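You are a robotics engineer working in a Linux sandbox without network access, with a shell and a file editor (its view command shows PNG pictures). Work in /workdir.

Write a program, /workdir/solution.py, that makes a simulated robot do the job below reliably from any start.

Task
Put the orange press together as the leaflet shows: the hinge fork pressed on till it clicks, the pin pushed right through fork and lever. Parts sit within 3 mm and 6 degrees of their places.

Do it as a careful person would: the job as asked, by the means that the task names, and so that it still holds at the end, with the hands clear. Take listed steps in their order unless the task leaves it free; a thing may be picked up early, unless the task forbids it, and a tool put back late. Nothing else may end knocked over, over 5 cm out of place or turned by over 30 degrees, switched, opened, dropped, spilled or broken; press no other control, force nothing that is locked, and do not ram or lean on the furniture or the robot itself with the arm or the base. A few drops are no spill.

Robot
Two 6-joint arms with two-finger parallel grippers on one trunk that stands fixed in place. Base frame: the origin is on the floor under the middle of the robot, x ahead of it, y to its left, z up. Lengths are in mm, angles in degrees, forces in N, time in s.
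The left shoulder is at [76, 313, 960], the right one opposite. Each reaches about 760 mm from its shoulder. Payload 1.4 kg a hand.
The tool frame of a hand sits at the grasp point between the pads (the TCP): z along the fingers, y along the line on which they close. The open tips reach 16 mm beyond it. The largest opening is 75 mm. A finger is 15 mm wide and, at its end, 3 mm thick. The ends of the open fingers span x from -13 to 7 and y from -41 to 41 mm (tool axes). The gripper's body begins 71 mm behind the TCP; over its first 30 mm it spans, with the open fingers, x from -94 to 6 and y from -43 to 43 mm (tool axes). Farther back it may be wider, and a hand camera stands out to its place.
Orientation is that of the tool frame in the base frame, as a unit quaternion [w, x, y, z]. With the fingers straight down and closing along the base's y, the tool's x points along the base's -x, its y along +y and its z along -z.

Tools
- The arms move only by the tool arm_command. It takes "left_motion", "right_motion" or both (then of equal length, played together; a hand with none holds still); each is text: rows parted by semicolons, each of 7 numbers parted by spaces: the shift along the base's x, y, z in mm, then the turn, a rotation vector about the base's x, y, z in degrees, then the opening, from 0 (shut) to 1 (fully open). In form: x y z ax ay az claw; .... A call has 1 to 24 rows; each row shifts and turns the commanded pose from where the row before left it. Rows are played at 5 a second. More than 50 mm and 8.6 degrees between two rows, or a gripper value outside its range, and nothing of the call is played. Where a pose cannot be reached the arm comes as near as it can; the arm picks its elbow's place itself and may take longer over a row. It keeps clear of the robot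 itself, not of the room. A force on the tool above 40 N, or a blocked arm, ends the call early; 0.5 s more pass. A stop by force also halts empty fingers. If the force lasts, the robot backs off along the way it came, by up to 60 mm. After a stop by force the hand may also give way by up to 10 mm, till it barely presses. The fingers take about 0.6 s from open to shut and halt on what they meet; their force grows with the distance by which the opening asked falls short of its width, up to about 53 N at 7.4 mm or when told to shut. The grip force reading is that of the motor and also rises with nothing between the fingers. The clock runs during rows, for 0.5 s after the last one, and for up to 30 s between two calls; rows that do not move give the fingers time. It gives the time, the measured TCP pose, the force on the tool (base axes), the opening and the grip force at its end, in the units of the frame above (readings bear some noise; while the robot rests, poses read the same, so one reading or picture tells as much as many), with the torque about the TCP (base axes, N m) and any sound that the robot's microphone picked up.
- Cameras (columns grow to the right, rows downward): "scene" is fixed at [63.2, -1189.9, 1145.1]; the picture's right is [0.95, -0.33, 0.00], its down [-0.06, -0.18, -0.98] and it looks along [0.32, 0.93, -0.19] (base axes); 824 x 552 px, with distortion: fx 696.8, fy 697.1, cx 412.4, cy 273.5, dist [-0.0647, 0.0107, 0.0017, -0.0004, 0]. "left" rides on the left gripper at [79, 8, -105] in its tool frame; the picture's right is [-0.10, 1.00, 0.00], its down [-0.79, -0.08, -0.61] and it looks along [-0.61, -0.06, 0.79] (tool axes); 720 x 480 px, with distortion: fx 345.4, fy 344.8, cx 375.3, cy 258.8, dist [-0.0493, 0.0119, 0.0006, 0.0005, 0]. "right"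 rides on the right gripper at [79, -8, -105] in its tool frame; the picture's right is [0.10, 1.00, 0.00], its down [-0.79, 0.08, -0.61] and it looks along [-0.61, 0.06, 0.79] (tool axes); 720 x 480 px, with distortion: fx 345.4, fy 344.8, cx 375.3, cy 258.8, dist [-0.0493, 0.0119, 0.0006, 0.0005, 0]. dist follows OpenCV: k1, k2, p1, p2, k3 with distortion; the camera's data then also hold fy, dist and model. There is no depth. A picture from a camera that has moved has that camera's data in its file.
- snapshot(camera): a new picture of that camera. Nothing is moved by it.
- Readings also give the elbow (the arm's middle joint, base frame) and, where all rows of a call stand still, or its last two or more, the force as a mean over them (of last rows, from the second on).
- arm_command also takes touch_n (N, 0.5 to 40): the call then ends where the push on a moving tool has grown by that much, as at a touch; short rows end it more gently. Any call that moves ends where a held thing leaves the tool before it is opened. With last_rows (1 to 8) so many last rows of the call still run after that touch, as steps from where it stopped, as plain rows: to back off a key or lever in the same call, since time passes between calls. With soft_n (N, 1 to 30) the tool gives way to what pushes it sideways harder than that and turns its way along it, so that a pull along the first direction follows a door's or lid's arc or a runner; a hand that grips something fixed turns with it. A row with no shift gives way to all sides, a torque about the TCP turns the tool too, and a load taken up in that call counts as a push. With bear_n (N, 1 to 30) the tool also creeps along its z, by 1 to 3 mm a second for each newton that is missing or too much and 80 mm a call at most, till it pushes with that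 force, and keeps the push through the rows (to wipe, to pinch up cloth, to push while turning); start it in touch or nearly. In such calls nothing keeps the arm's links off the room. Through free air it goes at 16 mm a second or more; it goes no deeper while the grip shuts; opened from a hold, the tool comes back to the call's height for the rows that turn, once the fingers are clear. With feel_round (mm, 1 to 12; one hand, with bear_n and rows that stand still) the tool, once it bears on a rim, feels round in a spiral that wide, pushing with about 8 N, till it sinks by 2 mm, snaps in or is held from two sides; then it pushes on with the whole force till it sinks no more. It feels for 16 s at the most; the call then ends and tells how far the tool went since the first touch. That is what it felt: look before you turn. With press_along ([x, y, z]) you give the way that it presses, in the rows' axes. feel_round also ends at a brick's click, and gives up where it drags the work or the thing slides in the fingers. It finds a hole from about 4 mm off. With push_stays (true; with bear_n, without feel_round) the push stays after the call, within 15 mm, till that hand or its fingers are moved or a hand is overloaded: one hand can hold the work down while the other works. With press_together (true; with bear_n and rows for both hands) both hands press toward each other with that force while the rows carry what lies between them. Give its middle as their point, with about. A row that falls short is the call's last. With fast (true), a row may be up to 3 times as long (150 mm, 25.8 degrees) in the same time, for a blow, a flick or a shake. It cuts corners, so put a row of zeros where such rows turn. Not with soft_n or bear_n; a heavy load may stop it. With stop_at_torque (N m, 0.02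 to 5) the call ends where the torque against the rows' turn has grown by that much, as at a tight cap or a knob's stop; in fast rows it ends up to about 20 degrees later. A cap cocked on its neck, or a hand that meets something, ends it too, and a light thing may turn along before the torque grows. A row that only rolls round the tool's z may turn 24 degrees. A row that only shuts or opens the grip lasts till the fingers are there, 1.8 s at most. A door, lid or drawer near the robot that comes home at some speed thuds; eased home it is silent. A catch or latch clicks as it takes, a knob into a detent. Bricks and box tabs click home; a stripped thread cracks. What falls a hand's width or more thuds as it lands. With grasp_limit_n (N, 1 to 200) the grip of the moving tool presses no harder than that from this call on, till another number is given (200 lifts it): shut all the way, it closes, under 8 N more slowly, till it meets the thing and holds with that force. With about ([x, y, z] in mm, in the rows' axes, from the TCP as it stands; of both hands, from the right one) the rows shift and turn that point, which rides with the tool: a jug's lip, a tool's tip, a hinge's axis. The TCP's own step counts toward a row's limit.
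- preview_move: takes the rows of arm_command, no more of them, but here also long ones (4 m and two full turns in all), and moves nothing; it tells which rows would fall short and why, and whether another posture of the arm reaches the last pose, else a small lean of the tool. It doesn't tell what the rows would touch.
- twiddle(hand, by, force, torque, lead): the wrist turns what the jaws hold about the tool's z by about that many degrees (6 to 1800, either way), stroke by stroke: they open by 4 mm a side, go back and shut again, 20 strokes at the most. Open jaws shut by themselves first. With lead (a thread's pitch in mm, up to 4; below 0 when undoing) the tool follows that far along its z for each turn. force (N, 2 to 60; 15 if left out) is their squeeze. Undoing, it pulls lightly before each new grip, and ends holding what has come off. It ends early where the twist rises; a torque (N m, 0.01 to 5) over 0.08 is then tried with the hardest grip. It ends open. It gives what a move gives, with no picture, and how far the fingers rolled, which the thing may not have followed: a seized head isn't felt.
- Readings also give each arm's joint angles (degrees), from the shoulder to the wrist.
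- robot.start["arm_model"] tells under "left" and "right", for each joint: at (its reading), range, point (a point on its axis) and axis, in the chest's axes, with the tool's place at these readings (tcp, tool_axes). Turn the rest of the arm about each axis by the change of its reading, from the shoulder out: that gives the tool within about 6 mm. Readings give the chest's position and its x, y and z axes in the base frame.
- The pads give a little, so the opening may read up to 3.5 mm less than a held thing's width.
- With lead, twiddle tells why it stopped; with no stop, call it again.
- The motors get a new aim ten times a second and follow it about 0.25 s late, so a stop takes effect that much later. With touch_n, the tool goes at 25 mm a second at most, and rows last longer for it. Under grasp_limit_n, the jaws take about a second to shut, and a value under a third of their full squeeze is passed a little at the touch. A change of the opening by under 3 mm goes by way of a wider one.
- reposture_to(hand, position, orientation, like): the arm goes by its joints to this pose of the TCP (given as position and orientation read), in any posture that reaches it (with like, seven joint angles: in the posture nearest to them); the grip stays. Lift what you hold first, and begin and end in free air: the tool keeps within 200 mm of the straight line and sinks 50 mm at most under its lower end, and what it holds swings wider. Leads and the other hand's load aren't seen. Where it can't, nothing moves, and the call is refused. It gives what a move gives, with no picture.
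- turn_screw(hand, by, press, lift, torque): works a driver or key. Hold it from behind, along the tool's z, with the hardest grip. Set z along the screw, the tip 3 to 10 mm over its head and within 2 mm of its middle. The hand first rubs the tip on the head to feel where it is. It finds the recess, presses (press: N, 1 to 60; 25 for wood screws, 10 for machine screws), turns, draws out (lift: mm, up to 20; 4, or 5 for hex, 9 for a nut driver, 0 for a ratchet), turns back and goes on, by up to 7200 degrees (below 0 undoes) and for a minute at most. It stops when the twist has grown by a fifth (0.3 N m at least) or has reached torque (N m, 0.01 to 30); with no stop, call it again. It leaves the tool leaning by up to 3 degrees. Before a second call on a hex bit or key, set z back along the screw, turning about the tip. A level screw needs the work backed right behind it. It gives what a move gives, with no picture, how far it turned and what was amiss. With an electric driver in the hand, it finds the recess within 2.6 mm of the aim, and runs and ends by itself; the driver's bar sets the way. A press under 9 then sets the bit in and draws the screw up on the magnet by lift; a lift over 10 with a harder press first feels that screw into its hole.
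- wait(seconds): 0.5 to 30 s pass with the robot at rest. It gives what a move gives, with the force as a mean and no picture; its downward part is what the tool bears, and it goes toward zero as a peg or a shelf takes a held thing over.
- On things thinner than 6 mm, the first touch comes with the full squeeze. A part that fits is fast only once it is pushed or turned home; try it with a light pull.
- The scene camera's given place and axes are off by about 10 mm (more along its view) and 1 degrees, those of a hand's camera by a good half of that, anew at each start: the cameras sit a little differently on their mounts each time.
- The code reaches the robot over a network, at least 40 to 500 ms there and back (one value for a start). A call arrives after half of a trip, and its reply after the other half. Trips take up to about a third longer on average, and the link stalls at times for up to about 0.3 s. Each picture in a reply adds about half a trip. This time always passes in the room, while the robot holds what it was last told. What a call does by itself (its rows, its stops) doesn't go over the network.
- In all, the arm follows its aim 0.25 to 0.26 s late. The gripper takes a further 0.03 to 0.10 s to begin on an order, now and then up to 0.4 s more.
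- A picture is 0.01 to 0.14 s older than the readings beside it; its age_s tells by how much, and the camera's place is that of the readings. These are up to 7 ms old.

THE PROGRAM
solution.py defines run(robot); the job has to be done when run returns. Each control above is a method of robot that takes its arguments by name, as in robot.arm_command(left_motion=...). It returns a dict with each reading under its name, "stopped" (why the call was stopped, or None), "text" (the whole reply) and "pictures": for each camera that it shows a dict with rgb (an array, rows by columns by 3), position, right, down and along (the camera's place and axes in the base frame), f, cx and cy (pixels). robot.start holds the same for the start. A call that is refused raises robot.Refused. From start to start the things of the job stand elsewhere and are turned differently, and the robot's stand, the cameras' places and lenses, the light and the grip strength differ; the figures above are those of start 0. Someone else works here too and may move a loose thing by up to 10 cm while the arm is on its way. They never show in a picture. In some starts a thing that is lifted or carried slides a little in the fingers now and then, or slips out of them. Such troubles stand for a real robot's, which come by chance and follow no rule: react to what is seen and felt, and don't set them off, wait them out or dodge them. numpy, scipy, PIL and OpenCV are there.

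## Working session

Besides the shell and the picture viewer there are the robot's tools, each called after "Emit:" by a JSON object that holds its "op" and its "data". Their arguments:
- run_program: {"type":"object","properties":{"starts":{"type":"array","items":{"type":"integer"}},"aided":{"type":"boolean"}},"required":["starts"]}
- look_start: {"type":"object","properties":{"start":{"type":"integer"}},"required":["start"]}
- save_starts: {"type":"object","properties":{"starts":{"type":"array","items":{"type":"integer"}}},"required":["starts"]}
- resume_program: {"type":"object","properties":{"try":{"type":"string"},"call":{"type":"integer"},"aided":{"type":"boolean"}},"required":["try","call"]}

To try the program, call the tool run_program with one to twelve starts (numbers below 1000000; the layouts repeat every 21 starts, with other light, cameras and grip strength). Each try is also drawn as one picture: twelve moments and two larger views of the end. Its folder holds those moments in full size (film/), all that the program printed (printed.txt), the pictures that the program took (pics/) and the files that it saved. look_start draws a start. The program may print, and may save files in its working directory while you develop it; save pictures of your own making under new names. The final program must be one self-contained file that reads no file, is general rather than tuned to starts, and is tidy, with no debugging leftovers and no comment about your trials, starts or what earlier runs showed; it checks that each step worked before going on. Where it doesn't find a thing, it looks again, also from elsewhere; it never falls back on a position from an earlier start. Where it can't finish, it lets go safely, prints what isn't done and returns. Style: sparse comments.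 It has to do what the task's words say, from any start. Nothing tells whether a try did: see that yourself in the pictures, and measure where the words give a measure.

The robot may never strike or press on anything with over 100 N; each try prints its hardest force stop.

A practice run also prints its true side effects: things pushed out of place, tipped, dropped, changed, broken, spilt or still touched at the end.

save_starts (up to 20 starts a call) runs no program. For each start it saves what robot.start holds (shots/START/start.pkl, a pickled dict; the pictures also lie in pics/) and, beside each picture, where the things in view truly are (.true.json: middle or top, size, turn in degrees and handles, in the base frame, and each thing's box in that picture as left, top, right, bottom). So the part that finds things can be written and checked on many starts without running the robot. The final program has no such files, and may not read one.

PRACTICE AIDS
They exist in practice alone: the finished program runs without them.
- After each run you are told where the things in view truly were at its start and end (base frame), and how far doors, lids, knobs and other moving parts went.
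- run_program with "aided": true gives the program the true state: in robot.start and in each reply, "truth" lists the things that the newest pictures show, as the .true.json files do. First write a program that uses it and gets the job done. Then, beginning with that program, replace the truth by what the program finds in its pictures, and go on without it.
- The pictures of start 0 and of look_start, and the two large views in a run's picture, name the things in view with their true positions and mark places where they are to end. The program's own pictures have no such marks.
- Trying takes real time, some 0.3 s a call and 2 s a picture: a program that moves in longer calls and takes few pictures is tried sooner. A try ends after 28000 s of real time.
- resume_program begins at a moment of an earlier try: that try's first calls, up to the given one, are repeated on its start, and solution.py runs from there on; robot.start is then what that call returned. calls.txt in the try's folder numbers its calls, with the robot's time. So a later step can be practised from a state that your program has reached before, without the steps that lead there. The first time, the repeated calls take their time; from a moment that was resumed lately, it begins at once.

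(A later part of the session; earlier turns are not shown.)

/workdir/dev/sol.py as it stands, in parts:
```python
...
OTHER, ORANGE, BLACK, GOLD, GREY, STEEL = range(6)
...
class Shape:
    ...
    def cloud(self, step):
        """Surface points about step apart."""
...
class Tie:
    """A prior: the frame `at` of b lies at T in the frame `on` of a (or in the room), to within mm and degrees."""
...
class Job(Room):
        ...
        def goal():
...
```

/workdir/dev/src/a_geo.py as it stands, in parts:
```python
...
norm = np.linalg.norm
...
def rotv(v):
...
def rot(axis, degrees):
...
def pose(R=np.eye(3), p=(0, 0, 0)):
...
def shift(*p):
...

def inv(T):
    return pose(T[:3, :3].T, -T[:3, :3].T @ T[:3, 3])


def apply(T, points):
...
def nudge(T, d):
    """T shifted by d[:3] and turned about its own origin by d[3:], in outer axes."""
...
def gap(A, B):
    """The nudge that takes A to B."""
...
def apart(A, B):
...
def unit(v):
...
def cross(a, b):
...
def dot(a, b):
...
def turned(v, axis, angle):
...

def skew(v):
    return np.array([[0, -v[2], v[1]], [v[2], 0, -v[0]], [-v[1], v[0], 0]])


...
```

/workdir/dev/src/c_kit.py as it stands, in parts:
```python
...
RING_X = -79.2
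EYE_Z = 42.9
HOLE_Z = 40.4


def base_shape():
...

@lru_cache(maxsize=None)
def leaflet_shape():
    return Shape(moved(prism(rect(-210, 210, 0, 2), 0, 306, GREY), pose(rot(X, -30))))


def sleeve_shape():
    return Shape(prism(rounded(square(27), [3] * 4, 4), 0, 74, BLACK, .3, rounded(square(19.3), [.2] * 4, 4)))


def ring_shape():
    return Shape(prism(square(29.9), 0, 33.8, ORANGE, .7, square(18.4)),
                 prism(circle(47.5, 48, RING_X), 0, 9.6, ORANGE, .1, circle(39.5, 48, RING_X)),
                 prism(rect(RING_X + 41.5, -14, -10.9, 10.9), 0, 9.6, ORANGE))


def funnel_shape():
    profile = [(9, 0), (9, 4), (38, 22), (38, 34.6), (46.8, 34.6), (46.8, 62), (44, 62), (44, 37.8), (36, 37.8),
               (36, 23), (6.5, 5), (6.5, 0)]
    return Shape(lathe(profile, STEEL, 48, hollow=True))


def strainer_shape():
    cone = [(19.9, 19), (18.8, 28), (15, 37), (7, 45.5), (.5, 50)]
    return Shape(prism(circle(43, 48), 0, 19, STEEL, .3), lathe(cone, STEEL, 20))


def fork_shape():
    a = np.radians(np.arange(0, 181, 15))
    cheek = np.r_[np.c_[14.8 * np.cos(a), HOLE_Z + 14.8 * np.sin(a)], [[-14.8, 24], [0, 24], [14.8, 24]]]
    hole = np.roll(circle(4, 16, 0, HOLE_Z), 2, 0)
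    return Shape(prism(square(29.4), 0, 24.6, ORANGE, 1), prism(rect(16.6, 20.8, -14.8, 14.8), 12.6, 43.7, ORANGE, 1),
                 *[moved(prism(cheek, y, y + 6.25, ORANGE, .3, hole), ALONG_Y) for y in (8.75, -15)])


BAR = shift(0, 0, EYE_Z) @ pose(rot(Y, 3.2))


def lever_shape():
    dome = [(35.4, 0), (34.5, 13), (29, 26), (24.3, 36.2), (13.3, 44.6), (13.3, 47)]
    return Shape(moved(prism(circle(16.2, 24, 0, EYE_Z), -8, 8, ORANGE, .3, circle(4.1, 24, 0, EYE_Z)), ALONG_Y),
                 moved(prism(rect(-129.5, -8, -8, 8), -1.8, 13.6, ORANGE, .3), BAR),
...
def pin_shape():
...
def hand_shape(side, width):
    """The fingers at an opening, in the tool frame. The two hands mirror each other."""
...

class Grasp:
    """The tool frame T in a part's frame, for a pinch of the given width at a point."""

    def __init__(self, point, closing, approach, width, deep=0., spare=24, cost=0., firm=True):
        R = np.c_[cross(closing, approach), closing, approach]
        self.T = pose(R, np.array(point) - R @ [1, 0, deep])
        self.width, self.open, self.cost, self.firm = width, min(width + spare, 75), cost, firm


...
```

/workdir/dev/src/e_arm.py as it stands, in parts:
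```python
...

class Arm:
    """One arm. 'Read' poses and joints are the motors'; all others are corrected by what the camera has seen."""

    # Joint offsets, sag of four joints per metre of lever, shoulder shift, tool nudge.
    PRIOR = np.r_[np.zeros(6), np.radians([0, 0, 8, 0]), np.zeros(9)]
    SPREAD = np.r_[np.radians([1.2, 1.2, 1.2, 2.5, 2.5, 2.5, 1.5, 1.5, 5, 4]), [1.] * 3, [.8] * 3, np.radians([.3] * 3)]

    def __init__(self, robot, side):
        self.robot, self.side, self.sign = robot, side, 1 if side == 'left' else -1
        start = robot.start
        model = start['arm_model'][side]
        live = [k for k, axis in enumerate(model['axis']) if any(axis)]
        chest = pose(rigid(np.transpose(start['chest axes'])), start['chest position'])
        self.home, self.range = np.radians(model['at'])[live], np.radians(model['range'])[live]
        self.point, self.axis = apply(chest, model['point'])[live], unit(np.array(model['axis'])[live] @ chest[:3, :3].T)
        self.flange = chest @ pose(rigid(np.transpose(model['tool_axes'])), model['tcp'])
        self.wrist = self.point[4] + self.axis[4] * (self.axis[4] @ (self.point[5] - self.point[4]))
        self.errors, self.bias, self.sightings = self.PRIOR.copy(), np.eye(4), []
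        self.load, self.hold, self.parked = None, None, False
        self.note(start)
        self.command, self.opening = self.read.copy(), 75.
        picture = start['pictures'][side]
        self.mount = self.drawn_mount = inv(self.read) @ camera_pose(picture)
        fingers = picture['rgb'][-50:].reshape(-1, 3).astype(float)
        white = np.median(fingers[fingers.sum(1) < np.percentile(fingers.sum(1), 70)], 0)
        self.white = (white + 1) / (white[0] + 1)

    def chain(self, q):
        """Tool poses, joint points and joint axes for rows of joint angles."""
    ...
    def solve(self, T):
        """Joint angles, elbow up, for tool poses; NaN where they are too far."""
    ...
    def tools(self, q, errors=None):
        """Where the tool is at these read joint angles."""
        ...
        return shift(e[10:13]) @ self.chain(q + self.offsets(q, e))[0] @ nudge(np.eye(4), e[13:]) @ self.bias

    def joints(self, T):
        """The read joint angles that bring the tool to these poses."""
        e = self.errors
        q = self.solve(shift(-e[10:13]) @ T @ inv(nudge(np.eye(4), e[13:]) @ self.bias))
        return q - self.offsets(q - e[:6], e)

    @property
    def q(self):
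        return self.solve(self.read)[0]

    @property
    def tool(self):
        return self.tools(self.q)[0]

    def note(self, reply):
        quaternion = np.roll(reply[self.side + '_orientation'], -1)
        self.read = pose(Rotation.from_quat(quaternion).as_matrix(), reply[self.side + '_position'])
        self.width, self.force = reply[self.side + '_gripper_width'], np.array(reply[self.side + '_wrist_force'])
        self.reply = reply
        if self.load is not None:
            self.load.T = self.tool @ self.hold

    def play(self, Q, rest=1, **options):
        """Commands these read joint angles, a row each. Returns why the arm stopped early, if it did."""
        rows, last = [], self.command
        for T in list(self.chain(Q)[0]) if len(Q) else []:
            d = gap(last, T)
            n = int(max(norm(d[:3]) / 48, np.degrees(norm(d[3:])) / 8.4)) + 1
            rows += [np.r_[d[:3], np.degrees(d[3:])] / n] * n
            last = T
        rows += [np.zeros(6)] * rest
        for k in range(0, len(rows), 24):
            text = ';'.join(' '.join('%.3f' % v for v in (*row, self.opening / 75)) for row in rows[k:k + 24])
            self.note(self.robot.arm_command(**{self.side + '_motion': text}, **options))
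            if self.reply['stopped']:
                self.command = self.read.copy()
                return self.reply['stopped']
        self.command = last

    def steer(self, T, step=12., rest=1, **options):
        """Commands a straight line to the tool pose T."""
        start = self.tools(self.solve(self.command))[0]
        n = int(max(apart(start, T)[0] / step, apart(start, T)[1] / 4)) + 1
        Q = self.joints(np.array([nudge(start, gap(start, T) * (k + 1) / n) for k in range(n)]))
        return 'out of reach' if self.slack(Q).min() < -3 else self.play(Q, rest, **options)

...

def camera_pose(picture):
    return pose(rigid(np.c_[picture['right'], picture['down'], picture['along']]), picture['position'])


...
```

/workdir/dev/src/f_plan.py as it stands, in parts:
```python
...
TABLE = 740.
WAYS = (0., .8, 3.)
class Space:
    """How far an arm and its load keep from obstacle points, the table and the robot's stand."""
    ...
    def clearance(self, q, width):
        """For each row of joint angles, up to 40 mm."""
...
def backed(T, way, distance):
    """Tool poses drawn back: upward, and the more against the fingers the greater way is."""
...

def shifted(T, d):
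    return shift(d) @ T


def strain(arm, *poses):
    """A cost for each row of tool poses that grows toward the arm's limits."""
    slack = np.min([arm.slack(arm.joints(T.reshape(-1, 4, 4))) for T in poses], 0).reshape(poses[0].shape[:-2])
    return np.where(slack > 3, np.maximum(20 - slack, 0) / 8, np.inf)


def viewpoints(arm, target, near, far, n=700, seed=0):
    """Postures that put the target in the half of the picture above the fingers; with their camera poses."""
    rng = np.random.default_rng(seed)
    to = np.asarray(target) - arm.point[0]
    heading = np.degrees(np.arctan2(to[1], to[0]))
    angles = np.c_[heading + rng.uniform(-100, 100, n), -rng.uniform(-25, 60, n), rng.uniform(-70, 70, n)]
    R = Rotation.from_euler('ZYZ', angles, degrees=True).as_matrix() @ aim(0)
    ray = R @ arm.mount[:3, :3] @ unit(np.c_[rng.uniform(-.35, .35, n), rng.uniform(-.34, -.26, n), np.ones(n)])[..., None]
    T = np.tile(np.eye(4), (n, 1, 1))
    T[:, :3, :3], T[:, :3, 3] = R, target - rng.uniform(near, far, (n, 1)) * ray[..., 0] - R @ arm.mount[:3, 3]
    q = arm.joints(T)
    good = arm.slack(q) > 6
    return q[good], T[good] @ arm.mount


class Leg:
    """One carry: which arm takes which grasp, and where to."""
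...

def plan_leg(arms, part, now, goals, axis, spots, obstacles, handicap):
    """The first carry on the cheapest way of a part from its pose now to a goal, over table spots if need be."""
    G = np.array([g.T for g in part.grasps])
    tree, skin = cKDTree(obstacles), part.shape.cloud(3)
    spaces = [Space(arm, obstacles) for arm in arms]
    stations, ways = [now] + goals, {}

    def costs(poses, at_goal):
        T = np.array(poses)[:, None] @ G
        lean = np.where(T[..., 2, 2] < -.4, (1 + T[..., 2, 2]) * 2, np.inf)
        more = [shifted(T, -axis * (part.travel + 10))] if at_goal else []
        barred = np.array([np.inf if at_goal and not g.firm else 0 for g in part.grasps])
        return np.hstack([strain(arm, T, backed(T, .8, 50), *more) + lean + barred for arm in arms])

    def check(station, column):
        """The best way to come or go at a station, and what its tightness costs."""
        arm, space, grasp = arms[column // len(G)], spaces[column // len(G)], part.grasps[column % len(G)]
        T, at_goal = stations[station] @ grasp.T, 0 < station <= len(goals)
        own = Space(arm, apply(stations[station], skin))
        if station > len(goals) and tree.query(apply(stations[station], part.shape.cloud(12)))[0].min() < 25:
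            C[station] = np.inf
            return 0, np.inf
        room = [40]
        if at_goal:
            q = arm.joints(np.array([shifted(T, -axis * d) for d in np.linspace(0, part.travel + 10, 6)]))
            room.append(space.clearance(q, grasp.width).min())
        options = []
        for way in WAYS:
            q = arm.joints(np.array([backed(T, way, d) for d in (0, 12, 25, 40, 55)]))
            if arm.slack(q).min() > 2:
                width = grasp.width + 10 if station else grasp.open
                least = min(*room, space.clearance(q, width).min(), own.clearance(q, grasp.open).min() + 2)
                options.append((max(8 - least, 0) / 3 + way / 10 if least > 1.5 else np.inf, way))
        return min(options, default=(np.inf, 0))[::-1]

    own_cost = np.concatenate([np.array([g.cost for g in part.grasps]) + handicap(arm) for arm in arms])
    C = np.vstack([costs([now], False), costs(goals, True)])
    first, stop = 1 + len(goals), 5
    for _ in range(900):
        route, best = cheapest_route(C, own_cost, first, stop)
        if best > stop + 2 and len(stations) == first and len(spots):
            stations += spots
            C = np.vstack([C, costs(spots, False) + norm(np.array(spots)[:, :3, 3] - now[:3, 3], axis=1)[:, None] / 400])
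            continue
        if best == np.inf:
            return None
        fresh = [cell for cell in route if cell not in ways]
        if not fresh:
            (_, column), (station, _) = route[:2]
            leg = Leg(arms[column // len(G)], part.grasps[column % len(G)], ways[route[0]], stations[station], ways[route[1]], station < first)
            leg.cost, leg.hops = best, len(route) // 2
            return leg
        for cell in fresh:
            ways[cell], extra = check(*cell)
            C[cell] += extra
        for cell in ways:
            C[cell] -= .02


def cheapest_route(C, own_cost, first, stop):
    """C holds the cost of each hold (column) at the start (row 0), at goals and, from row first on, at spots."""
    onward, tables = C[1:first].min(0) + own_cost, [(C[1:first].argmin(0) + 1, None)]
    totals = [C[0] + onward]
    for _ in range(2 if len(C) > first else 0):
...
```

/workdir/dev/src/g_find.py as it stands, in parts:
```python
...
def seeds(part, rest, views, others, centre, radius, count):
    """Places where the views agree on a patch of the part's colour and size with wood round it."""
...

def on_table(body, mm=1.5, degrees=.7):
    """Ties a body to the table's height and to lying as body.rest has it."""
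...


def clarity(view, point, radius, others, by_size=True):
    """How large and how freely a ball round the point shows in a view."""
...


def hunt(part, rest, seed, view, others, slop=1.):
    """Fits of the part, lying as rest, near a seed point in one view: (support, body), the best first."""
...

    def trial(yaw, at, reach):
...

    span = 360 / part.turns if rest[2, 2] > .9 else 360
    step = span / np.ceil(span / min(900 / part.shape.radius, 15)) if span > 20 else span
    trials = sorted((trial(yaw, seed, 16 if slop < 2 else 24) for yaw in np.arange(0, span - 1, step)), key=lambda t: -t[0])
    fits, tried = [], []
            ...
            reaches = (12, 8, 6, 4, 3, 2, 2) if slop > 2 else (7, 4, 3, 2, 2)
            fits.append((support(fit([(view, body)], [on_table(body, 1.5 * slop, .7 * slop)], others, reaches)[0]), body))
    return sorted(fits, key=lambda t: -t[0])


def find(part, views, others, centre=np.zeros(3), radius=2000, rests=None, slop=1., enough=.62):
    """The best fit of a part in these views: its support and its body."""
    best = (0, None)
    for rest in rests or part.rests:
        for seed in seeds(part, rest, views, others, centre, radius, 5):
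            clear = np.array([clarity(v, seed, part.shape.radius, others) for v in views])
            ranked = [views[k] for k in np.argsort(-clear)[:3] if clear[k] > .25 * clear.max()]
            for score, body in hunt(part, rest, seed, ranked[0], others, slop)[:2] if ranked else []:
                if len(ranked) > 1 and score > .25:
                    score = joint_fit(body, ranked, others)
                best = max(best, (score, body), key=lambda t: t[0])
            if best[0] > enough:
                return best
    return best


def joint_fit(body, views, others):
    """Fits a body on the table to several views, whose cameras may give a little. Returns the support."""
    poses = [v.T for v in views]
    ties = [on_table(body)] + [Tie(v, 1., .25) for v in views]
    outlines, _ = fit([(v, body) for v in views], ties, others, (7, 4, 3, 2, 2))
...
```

View /tmp/a.png

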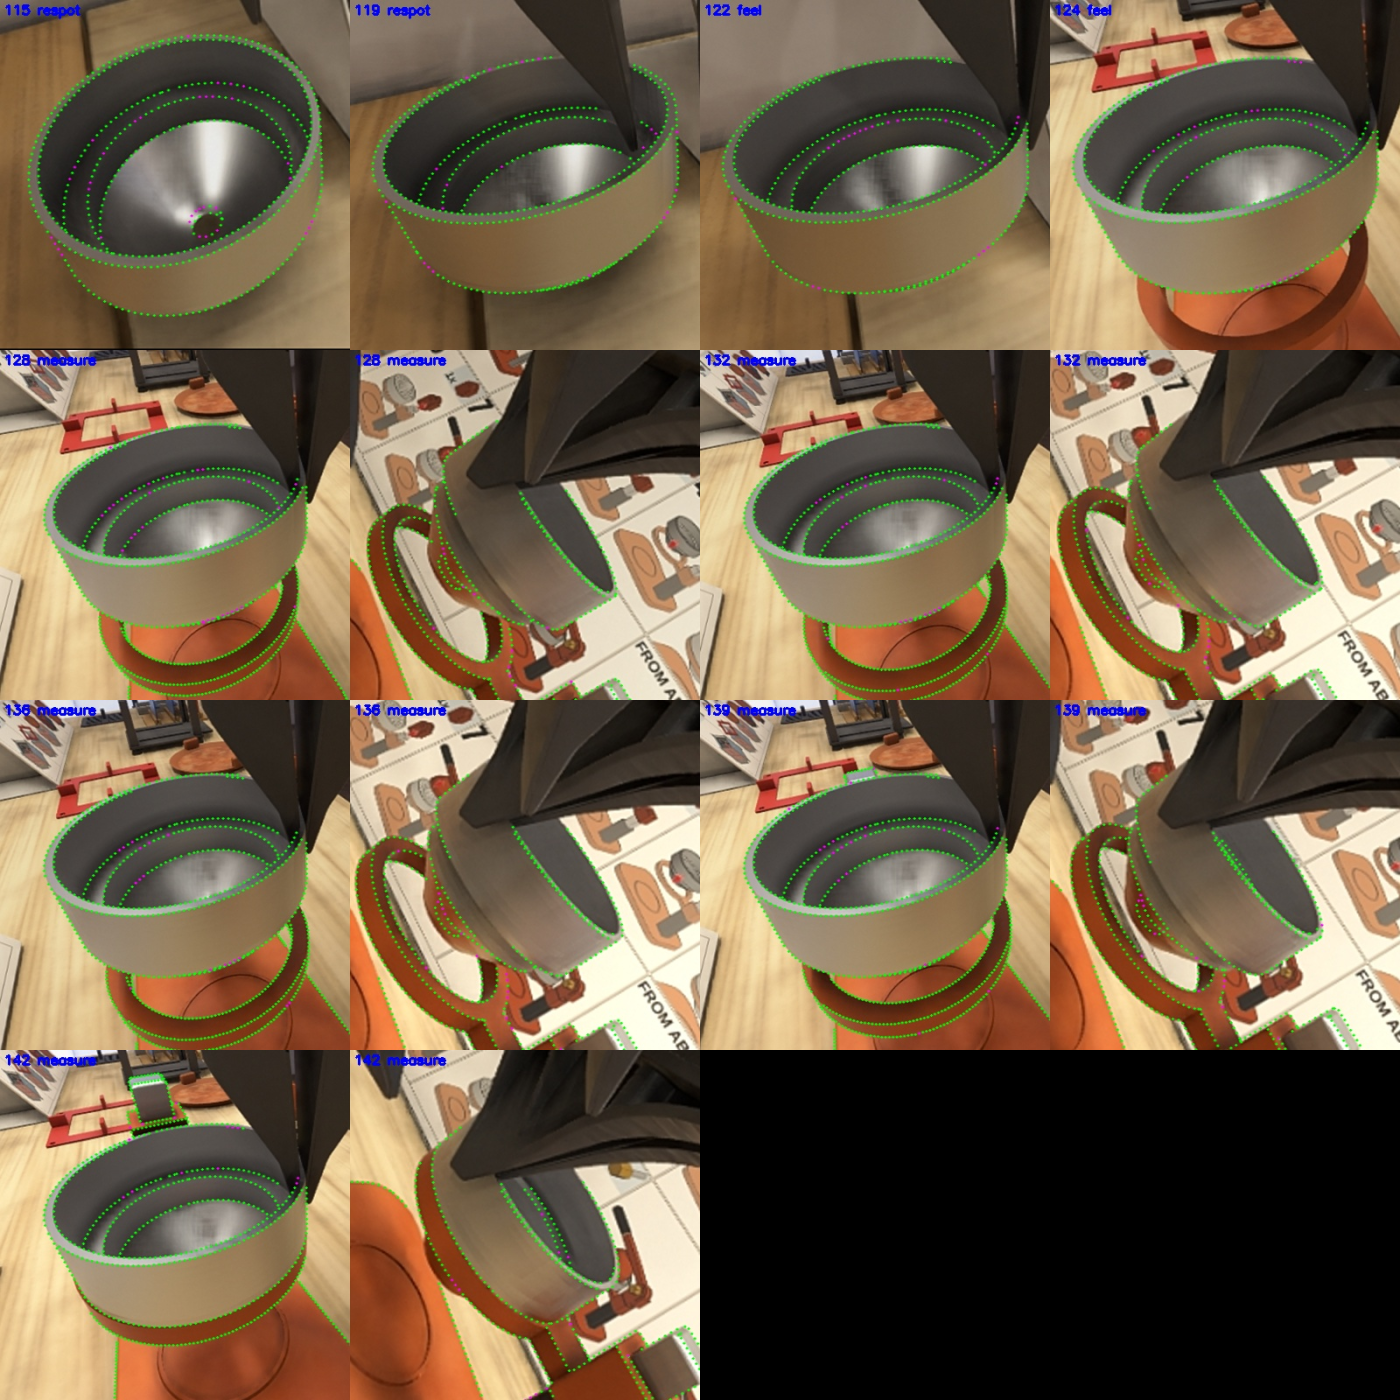

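```bash
cd /workdir/dev; cp -r src old/src_v1; python - <<'E'
s=open('src/c_kit.py').read()
i=s.index('class Grasp:')
s=s[:i]+'''@lru_cache(maxsize=None)
def hand_spheres(side, width):
    skin = hand_shape(side, width).cloud(7)
    skin = skin[skin[:, 2] > -70]
    skin = skin[(skin[:, 2] > -15) | (np.arange(len(skin)) % 3 == 0)]
    y = 8 if side == 'left' else -8
    balls = [(x, y, -87, 21) for x in (-78, -44, -10) for y in (-28, 0, 28)]
    balls += [(-44, 0, z, 40) for z in (-112, -135, -160)] + [(x, y, -112, 12) for x in (10, 30, 50)] + [(85, y, -112, 26)]
    balls = np.array(balls, float)
    return np.r_[skin, balls[:, :3]], np.r_[np.zeros(len(skin)), balls[:, 3]]


class Grasp:
    """The tool frame T in a part's frame. Only a firm grasp may put the part in its seat."""

    def __init__(self, T, width, spare, cost, firm):
        self.T, self.width, self.open, self.cost, self.firm = T, width, min(width + spare, 75), cost, firm


def pinches(point, closing, width, past, most=180, step=10, toward=-Z, floor=None, spare=24, cost=0., firm=True):
    """Grasps that close on a point, at leans of up to most. The tips go past it by so much, or down to a floor."""
    grasps = []
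    for lean in np.radians(np.arange(-most, min(most + 1, 180), step)):
        approach = turned(toward, closing, lean)
        if floor is not None:
            past = (point[2] - floor - 6.3 * abs(np.sin(lean))) / np.cos(lean)
        for c in (closing, -closing):
            R = np.c_[cross(c, approach), c, approach]
            grasps.append(Grasp(pose(R, point - R @ [1, 0, 16 - past]), width, spare, cost, firm))
    return grasps


def copies(grasps, poses):
    return [Grasp(T @ g.T, g.width, g.open - g.width, g.cost, g.firm) for T in poses for g in grasps]


def spins(axis, step, span=360):
    return [pose(rot(axis, a)) for a in range(0, span, step)]


def resting(shape, up):
    """The pose of a shape on a plane at height 0, with its direction up pointing up."""
    up = unit(np.array(up, float))
    R = rotv(unit(cross(up, Z) + 1e-6 * X) * np.arccos(up[2]))
    return pose(R, (0, 0, -(shape.V @ up).min()))


class Part:
    """A part comes to its seat along way, over the length travel, mouth first. It looks the same in the poses alike.
    blob is the colour, size and place of the patch by which it is spotted; ups are the ways it lies if it falls."""

    def __init__(self, shape, seat, travel, blob, grasps, ups, alike=(np.eye(4),), way=-Z, mouth=(0, 0, 0)):
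        self.shape, self.seat, self.travel, self.way = shape, shift(seat), travel, way
        self.colour, self.size, self.anchor = blob[0], blob[1], np.array(blob[2], float)
        self.holds, self.alike, self.round, self.mouth = grasps, alike, len(alike) > 12, np.array(mouth, float)
        self.rests = [resting(shape, up) for up in [Z, *ups]]

    @cached_property
    def grasps(self):
        tree = cKDTree(self.shape.cloud(3))
        spheres = [hand_spheres('left', round(g.open)) for g in self.holds]
        return [g for g, (centres, radii) in zip(self.holds, spheres)
                if (tree.query(apply(g.T, centres - 4 * Z), distance_upper_bound=45)[0] - radii).min() > 2.5]

    def turns(self, rest):
        """How many headings look the same when it lies as rest."""
        return sum((rest @ S)[2, :3] @ rest[2, :3] > .999 for S in self.alike)

    def twin(self, T, like):
        """The change of the part's frame that brings the pose T nearest to like and leaves its looks."""
        M = inv(T) @ like
        if self.round:
            return pose(rot(Z, heading(M)))
        return min(self.alike, key=lambda S: apart(S, M)[1])


BASE = Part(base_shape(), (0, 0, 0), 0, (ORANGE, 130, (-62, 0, 15)), [], [])
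BASE.rests = [np.eye(4)]


def make_kit():
    at = lambda *p: np.array(p, float)
    ends = [np.eye(4), pose(rot(X, 180), 74 * Z)]
    tube = pinches(at(0, 0, 64), Y, 27, 9, 120, cost=.4) + pinches(at(0, 0, 52), Y, 27, 9, 80)
    collar = pinches(at(0, 0, 18), Y, 30, 11) + pinches(at(0, 0, 26), X, 30, 9, 60, spare=20, cost=.5)
    band = (pinches(at(-43.5, 0, 4.8), X, 8, 2.5, step=30, cost=2, firm=False)
            + pinches(at(-43.5, 0, 4.8), Z, 9.6, 8, 60, 30, X, cost=3, firm=False))
    band = copies(band, [pose(rot(Z, a), RING_X * X) for a in range(-120, 121, 30)])
    rim = pinches(at(45.4, 0, 54), X, 3, 10, 70, spare=22)
    spout = pinches(at(0, 0, 2), X, 18, 2, 60, 30, Z, cost=3, firm=False)
    cone = pinches(at(0, 0, 27), X, 38, 0, 50, floor=20, spare=18)
    edge = pinches(at(33, 0, 9.5), Z, 19, 6, 60, 30, -X, spare=20, cost=2, firm=False)
    cheeks = (pinches(at(0, 0, 29), Y, 30, 12) + pinches(at(0, 0, 15), Y, 30, 10, cost=.8)
              + pinches(at(3, 0, 21), X, 35.5, 10, cost=.8))
    bar = [g for x in (-60, -85, -110) for g in pinches(at(x, 0, 6), Y, 16, 8, 60, cost=abs(x + 85) / 50)]
    handle = copies(pinches(at(-142, 0, 0), Y, 23, 9, 45, 15, cost=2), spins(X, 15))
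    head = pinches(at(0, -12, 0), X, 20.5, 0, 50, floor=-8.5)
    flats = pinches(at(0, -11, 0), Z, 18, 8, 180, 20, X, cost=2)
    return {
        'sleeve': Part(sleeve_shape(), (0, 0, 15.5), 129.5, (BLACK, 30, (0, 0, 40)),
                       copies(copies(tube, spins(Z, 90, 180)), ends), [X], [S @ E for E in ends for S in spins(Z, 90)]),
        'ring': Part(ring_shape(), (0, 0, 89.4), 55.6, (ORANGE, 32, (0, 0, 20)), collar + band,
                     [(.21, 0, -.98), (-.36, .93, 0), (-.36, -.93, 0)]),
        'funnel': Part(funnel_shape(), (RING_X, 0, 64.4), 35, (GREY, 85, (0, 0, 50)),
                       copies(rim, spins(Z, 20)) + copies(spout, spins(Z, 30, 180)), [(.6, 0, .8), X, -Z], spins(Z, 20),
                       mouth=(0, 0, 22)),
        'strainer': Part(strainer_shape(), (RING_X, 0, 101.9), 25, (GREY, 85, (0, 0, 20)),
                         copies(cone, spins(Z, 20, 180)) + copies(edge, spins(Z, 20)), [(.59, 0, -.81), X], spins(Z, 20)),
        'fork': Part(fork_shape(), (0, 0, FORK_Z), 145 - FORK_Z, (ORANGE, 34, (0, 0, 25)), cheeks,
                     [Y, -Y, X, -X, (-.58, 0, -.81), (-.9, 0, .43)]),
        'lever': Part(lever_shape(), (0, 0, FORK_Z + HOLE_Z - EYE_Z), 32, (ORANGE, 65, (-79, 0, 25)),
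                      copies(bar, [BAR]) + copies(handle, [BAR @ shift(0, 0, 4.4)]),
                      [(-.02, .85, -.53), (-.02, -.85, -.53), (-.06, 0, -1)], mouth=(0, 0, EYE_Z - 12)),
        'pin': Part(pin_shape(), (0, -15, FORK_Z + HOLE_Z), 36, (GOLD, 22, (0, -11, 0)),
                    copies(head, spins(Y, 60)) + copies(flats, spins(Y, 60, 180)), [Y], spins(Y, 60), Y, (0, 36, 0)),
    }
'''
s=s.replace("HOLE_Z = 40.4\n","HOLE_Z = 40.4\nFORK_Z = 126.2\n")
open('src/c_kit.py','w').write(s)

s=open('src/a_geo.py').read()
s=s.replace('''def skew(v):''','''def heading(T):
    return np.degrees(np.arctan2(T[1, 0] - T[0, 1], T[0, 0] + T[1, 1]))


def skew(v):''')
s=s.replace('''def inv(T):''','''def shifted(T, d):
    return shift(d) @ T


def inv(T):''')
open('src/a_geo.py','w').write(s)

s=open('src/e_arm.py').read()
i=s.index('@lru_cache(maxsize=None)\ndef hand_spheres'); j=s.index('def camera_pose')
s=s[:i]+s[j:]
s=s.replace('''class Arm:
''','''class Dropped(Exception):
    pass


class Arm:
''')
s=s.replace('''            if self.reply['stopped']:
                self.command = self.read.copy()
                return self.reply['stopped']
        self.command = last
''','''            stopped = self.reply['stopped']
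            self.command = self.read.copy() if stopped else poses[min(k + 23, len(poses) - 1)]
            self.heard += str(self.reply.get('heard', ''))
            if self.load is not None and self.width < .3 * self.pinch:
                raise Dropped
            if stopped:
                return stopped
''')
s=s.replace('''        rows, last = [], self.command
        for T in list(self.chain(Q)[0]) if len(Q) else []:
            d = gap(last, T)
            n = int(max(norm(d[:3]) / 48, np.degrees(norm(d[3:])) / 8.4)) + 1
            rows += [np.r_[d[:3], np.degrees(d[3:])] / n] * n
            last = T
        rows += [np.zeros(6)] * rest
''','''        poses = [self.command]
        for T in self.chain(Q)[0] if len(Q) else []:
            last, d = poses[-1], gap(poses[-1], T)
            n = int(max(norm(d[:3]) / 48, np.degrees(norm(d[3:])) / 8.4)) + 1
            poses += [nudge(last, d * (k + 1) / n) for k in range(n)]
        poses += poses[-1:] * rest
        rows = [gap(A, B) * np.r_[1, 1, 1, np.degrees([1, 1, 1])] for A, B in zip(poses, poses[1:])]
''').replace("poses[min(k + 23, len(poses) - 1)]","poses[min(k + 24, len(rows))]")
s=s.replace("self.load, self.hold, self.parked = None, None, False","self.load, self.hold, self.pinch, self.parked, self.heard = None, None, 0., False, ''")
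s=s.replace('''    @property
    def tool(self):
        return self.tools(self.q)[0]
''','''    @property
    def tool(self):
        return self.tools(self.q)[0]

    @property
    def aimed(self):
        return self.tools(self.solve(self.command))[0]
''').replace("        start = self.tools(self.solve(self.command))[0]\n","        start = self.aimed\n")
open('src/e_arm.py','w').write(s)

s=open('src/f_plan.py').read()
s=s.replace('''def shifted(T, d):
    return shift(d) @ T


''','')
i=s.index('def strain'); j=s.index('def viewpoints')
s=s[:i]+'''def strain(arm, *poses):
    """A cost for each tool pose that grows toward the arm's limits; its followers in poses count too."""
    slack = np.min([arm.slack(arm.joints(T)) for T in poses], 0)
    return np.where(slack > 3, np.maximum(20 - slack, 0) / 8, np.inf)


'''+s[j:]
i=s.index('def plan_leg'); j=s.index('def cheapest_route')
s=s[:i]+'''def plan_leg(arms, part, now, goals, axis, spots, obstacles, handicap):
    """The first carry on the cheapest way of a part from its pose now to a goal.
    spots yields lists of poses on the table, which are drawn on while there is no good way without them."""
    G = np.array([g.T for g in part.grasps])
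    tips = np.array([[(x, y * (g.open / 2 + 3), 16, 1) for x in (-5.5, 7.1) for y in (-1, 1)] for g in part.grasps])
    barred = np.array([not g.firm for g in part.grasps])
    tree, skin = cKDTree(obstacles), part.shape.cloud(3)
    spaces = [Space(arm, obstacles) for arm in arms]
    stations, ways = [now] + goals, {}

    def costs(poses, at_goal):
        T = np.array(poses)[:, None] @ G
        lowest = dot(T[:, :, None, 2], tips).min(2)
        good = (T[..., 2, 2] < -.25) & (lowest > TABLE - 1.5) & ~(barred & at_goal)
        T, rows = T[good], np.full((len(arms), *good.shape), np.inf, np.float32)
        more = [shifted(T, -axis * (part.travel + 10))] if at_goal else []
        for row, arm in zip(rows, arms) if len(T) else ():
            row[good] = strain(arm, T, backed(T, .8, 50), *more) + 2 * (1 + T[:, 2, 2]) + np.maximum(T[:, 2, 2] + .6, 0) * 6
        return np.hstack(rows)

    def check(station, column):
        """The best way to come or go at a station, and what its tightness costs."""
        arm, space, grasp = arms[column // len(G)], spaces[column // len(G)], part.grasps[column % len(G)]
        T, at_goal = stations[station] @ grasp.T, 0 < station <= len(goals)
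        own = Space(arm, apply(stations[station], skin))
        if station > len(goals) and tree.query(apply(stations[station], part.shape.cloud(12)))[0].min() < 25:
            C[station] = np.inf
            return 0, np.inf
        room = [40]
        if at_goal:
            q = arm.joints(np.array([shifted(T, -axis * d) for d in np.linspace(0, part.travel + 10, 6)]))
            room.append(space.clearance(q, grasp.width).min())
        options = []
        for way in WAYS:
            q = arm.joints(np.array([backed(T, way, d) for d in (5, 14, 25, 40, 55)]))
            if arm.slack(q).min() > 2:
                width = grasp.width + 10 if station else grasp.open
                least = min(*room, space.clearance(q, width).min(), own.clearance(q, grasp.open).min() + 2)
                options.append((max(8 - least, 0) / 3 + way / 10 if least > 1.5 else np.inf, way))
        return min(options, default=(np.inf, 0))[::-1]

    own_cost = np.concatenate([np.array([g.cost for g in part.grasps]) + handicap(arm) for arm in arms]).astype(np.float32)
    C = np.vstack([costs([now], False), costs(goals, True)])
    first, stop, bearable = 1 + len(goals), 5, 7
    for _ in range(1500):
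        route, best = cheapest_route(C, own_cost, first, stop)
        more = next(spots, None) if best > bearable and C[0].min() < np.inf else None
        if more is not None:
            for k in range(0, len(more), 60):
                poses = np.array(more[k:k + 60])
                C = np.vstack([C, costs(poses, False) + norm(poses[:, :3, 3] - now[:3, 3], axis=1)[:, None].astype(np.float32) / 400])
            stations, bearable = stations + more, 40
            continue
        if best == np.inf:
            return None
        fresh = [cell for cell in route if cell not in ways]
        if not fresh:
            (_, column), (station, _) = route[:2]
            leg = Leg(arms[column // len(G)], part.grasps[column % len(G)], ways[route[0]], stations[station], ways[route[1]], station < first)
            leg.cost, leg.hops = best, len(route) // 2  # dev
            return leg
        for cell in fresh:
            ways[cell], extra = check(*cell)
            C[cell] += extra
        for cell in ways:
            C[cell] -= .02


'''+s[j:]
open('src/f_plan.py','w').write(s)

s=open('src/g_find.py').read()
i=s.index('def on_table'); j=s.index('def clarity')
s=s[:i]+'''def steady(body, slop=1.):
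    """Ties a loose body to lying on the table as body.rest has it or, without a rest, to where it is."""
    if body.rest is None:
        return Tie(body, 8 * slop, 8 * slop)
    flat = pose(rot(Z, heading(body.T @ inv(body.rest))) @ body.rest[:3, :3], (*body.T[:2, 3], TABLE + body.rest[2, 3]))
    degrees = slop * (.7 if np.abs(body.rest[2, :3]).max() > .999 or body.shape.radius < 35 else 3)
    middle = shift(body.shape.middle)
    return Tie(body, (25, 25, 1.5 * slop), (degrees, degrees, 25), T=flat @ middle, at=middle)


'''+s[j:]
s=s.replace('''    span = 360 / part.turns if rest[2, 2] > .9 else 360
''','''    span = 360 / part.turns(rest)
    reach = 16 if slop < 2 and rest is part.rests[0] else 26
''').replace("trial(yaw, seed, 16 if slop < 2 else 24)","trial(yaw, seed, reach)")
s=s.replace("[on_table(body, 1.5 * slop, .7 * slop)]","[steady(body, slop)]").replace("ties = [on_table(body)]","ties = [steady(body)]")
i=s.index('def find('); j=s.index('def joint_fit')
s=s[:i]+'''def find(part, views, others, centre=np.zeros(3), radius=2000, rests=None, slop=1., enough=.62):
    """The best fit of a part on the table in these views: its support and its body."""
    best, rests = (0, None), rests or part.rests
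    places = [seeds(part, rest, views, others, centre, radius, 5 if len(rests) == 1 else 3) for rest in rests]
    for rank in range(5):
        for rest, seed in [(rest, found[rank]) for rest, found in zip(rests, places) if rank < len(found)]:
            clear = np.array([clarity(v, seed, part.shape.radius, others) for v in views])
            ranked = [views[k] for k in np.argsort(-clear)[:3] if clear[k] > .25 * clear.max()]
            for score, body in hunt(part, rest, seed, ranked[0], others, slop)[:2] if ranked else []:
                if len(ranked) > 1 and score > .25:
                    score = joint_fit(body, ranked, others)
                best = max(best, (score, body), key=lambda t: t[0])
        if best[0] > enough:
            break
    return best


'''+s[j:]
open('src/g_find.py','w').write(s)
E
grep -n "on_table\|\.turns" src/*.py
```

```text
src/g_find.py:65:    span = 360 / part.turns(rest)
src/i_job.py:30:        return [T @ pose(rot(Z, 360 * k / part.turns)) for k in range(part.turns)]
src/i_job.py:40:                 for p in places for rest in part.rests[:1] for yaw in range(0, 360 // part.turns, 30)]
src/i_job.py:51:        outlines, _ = fit([(view, fresh)], [on_table(fresh, 2, .8)], others, (9, 6, 4, 3, 2, 2))
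src/i_job.py:98:            if self.kit[name].turns > 4:
```

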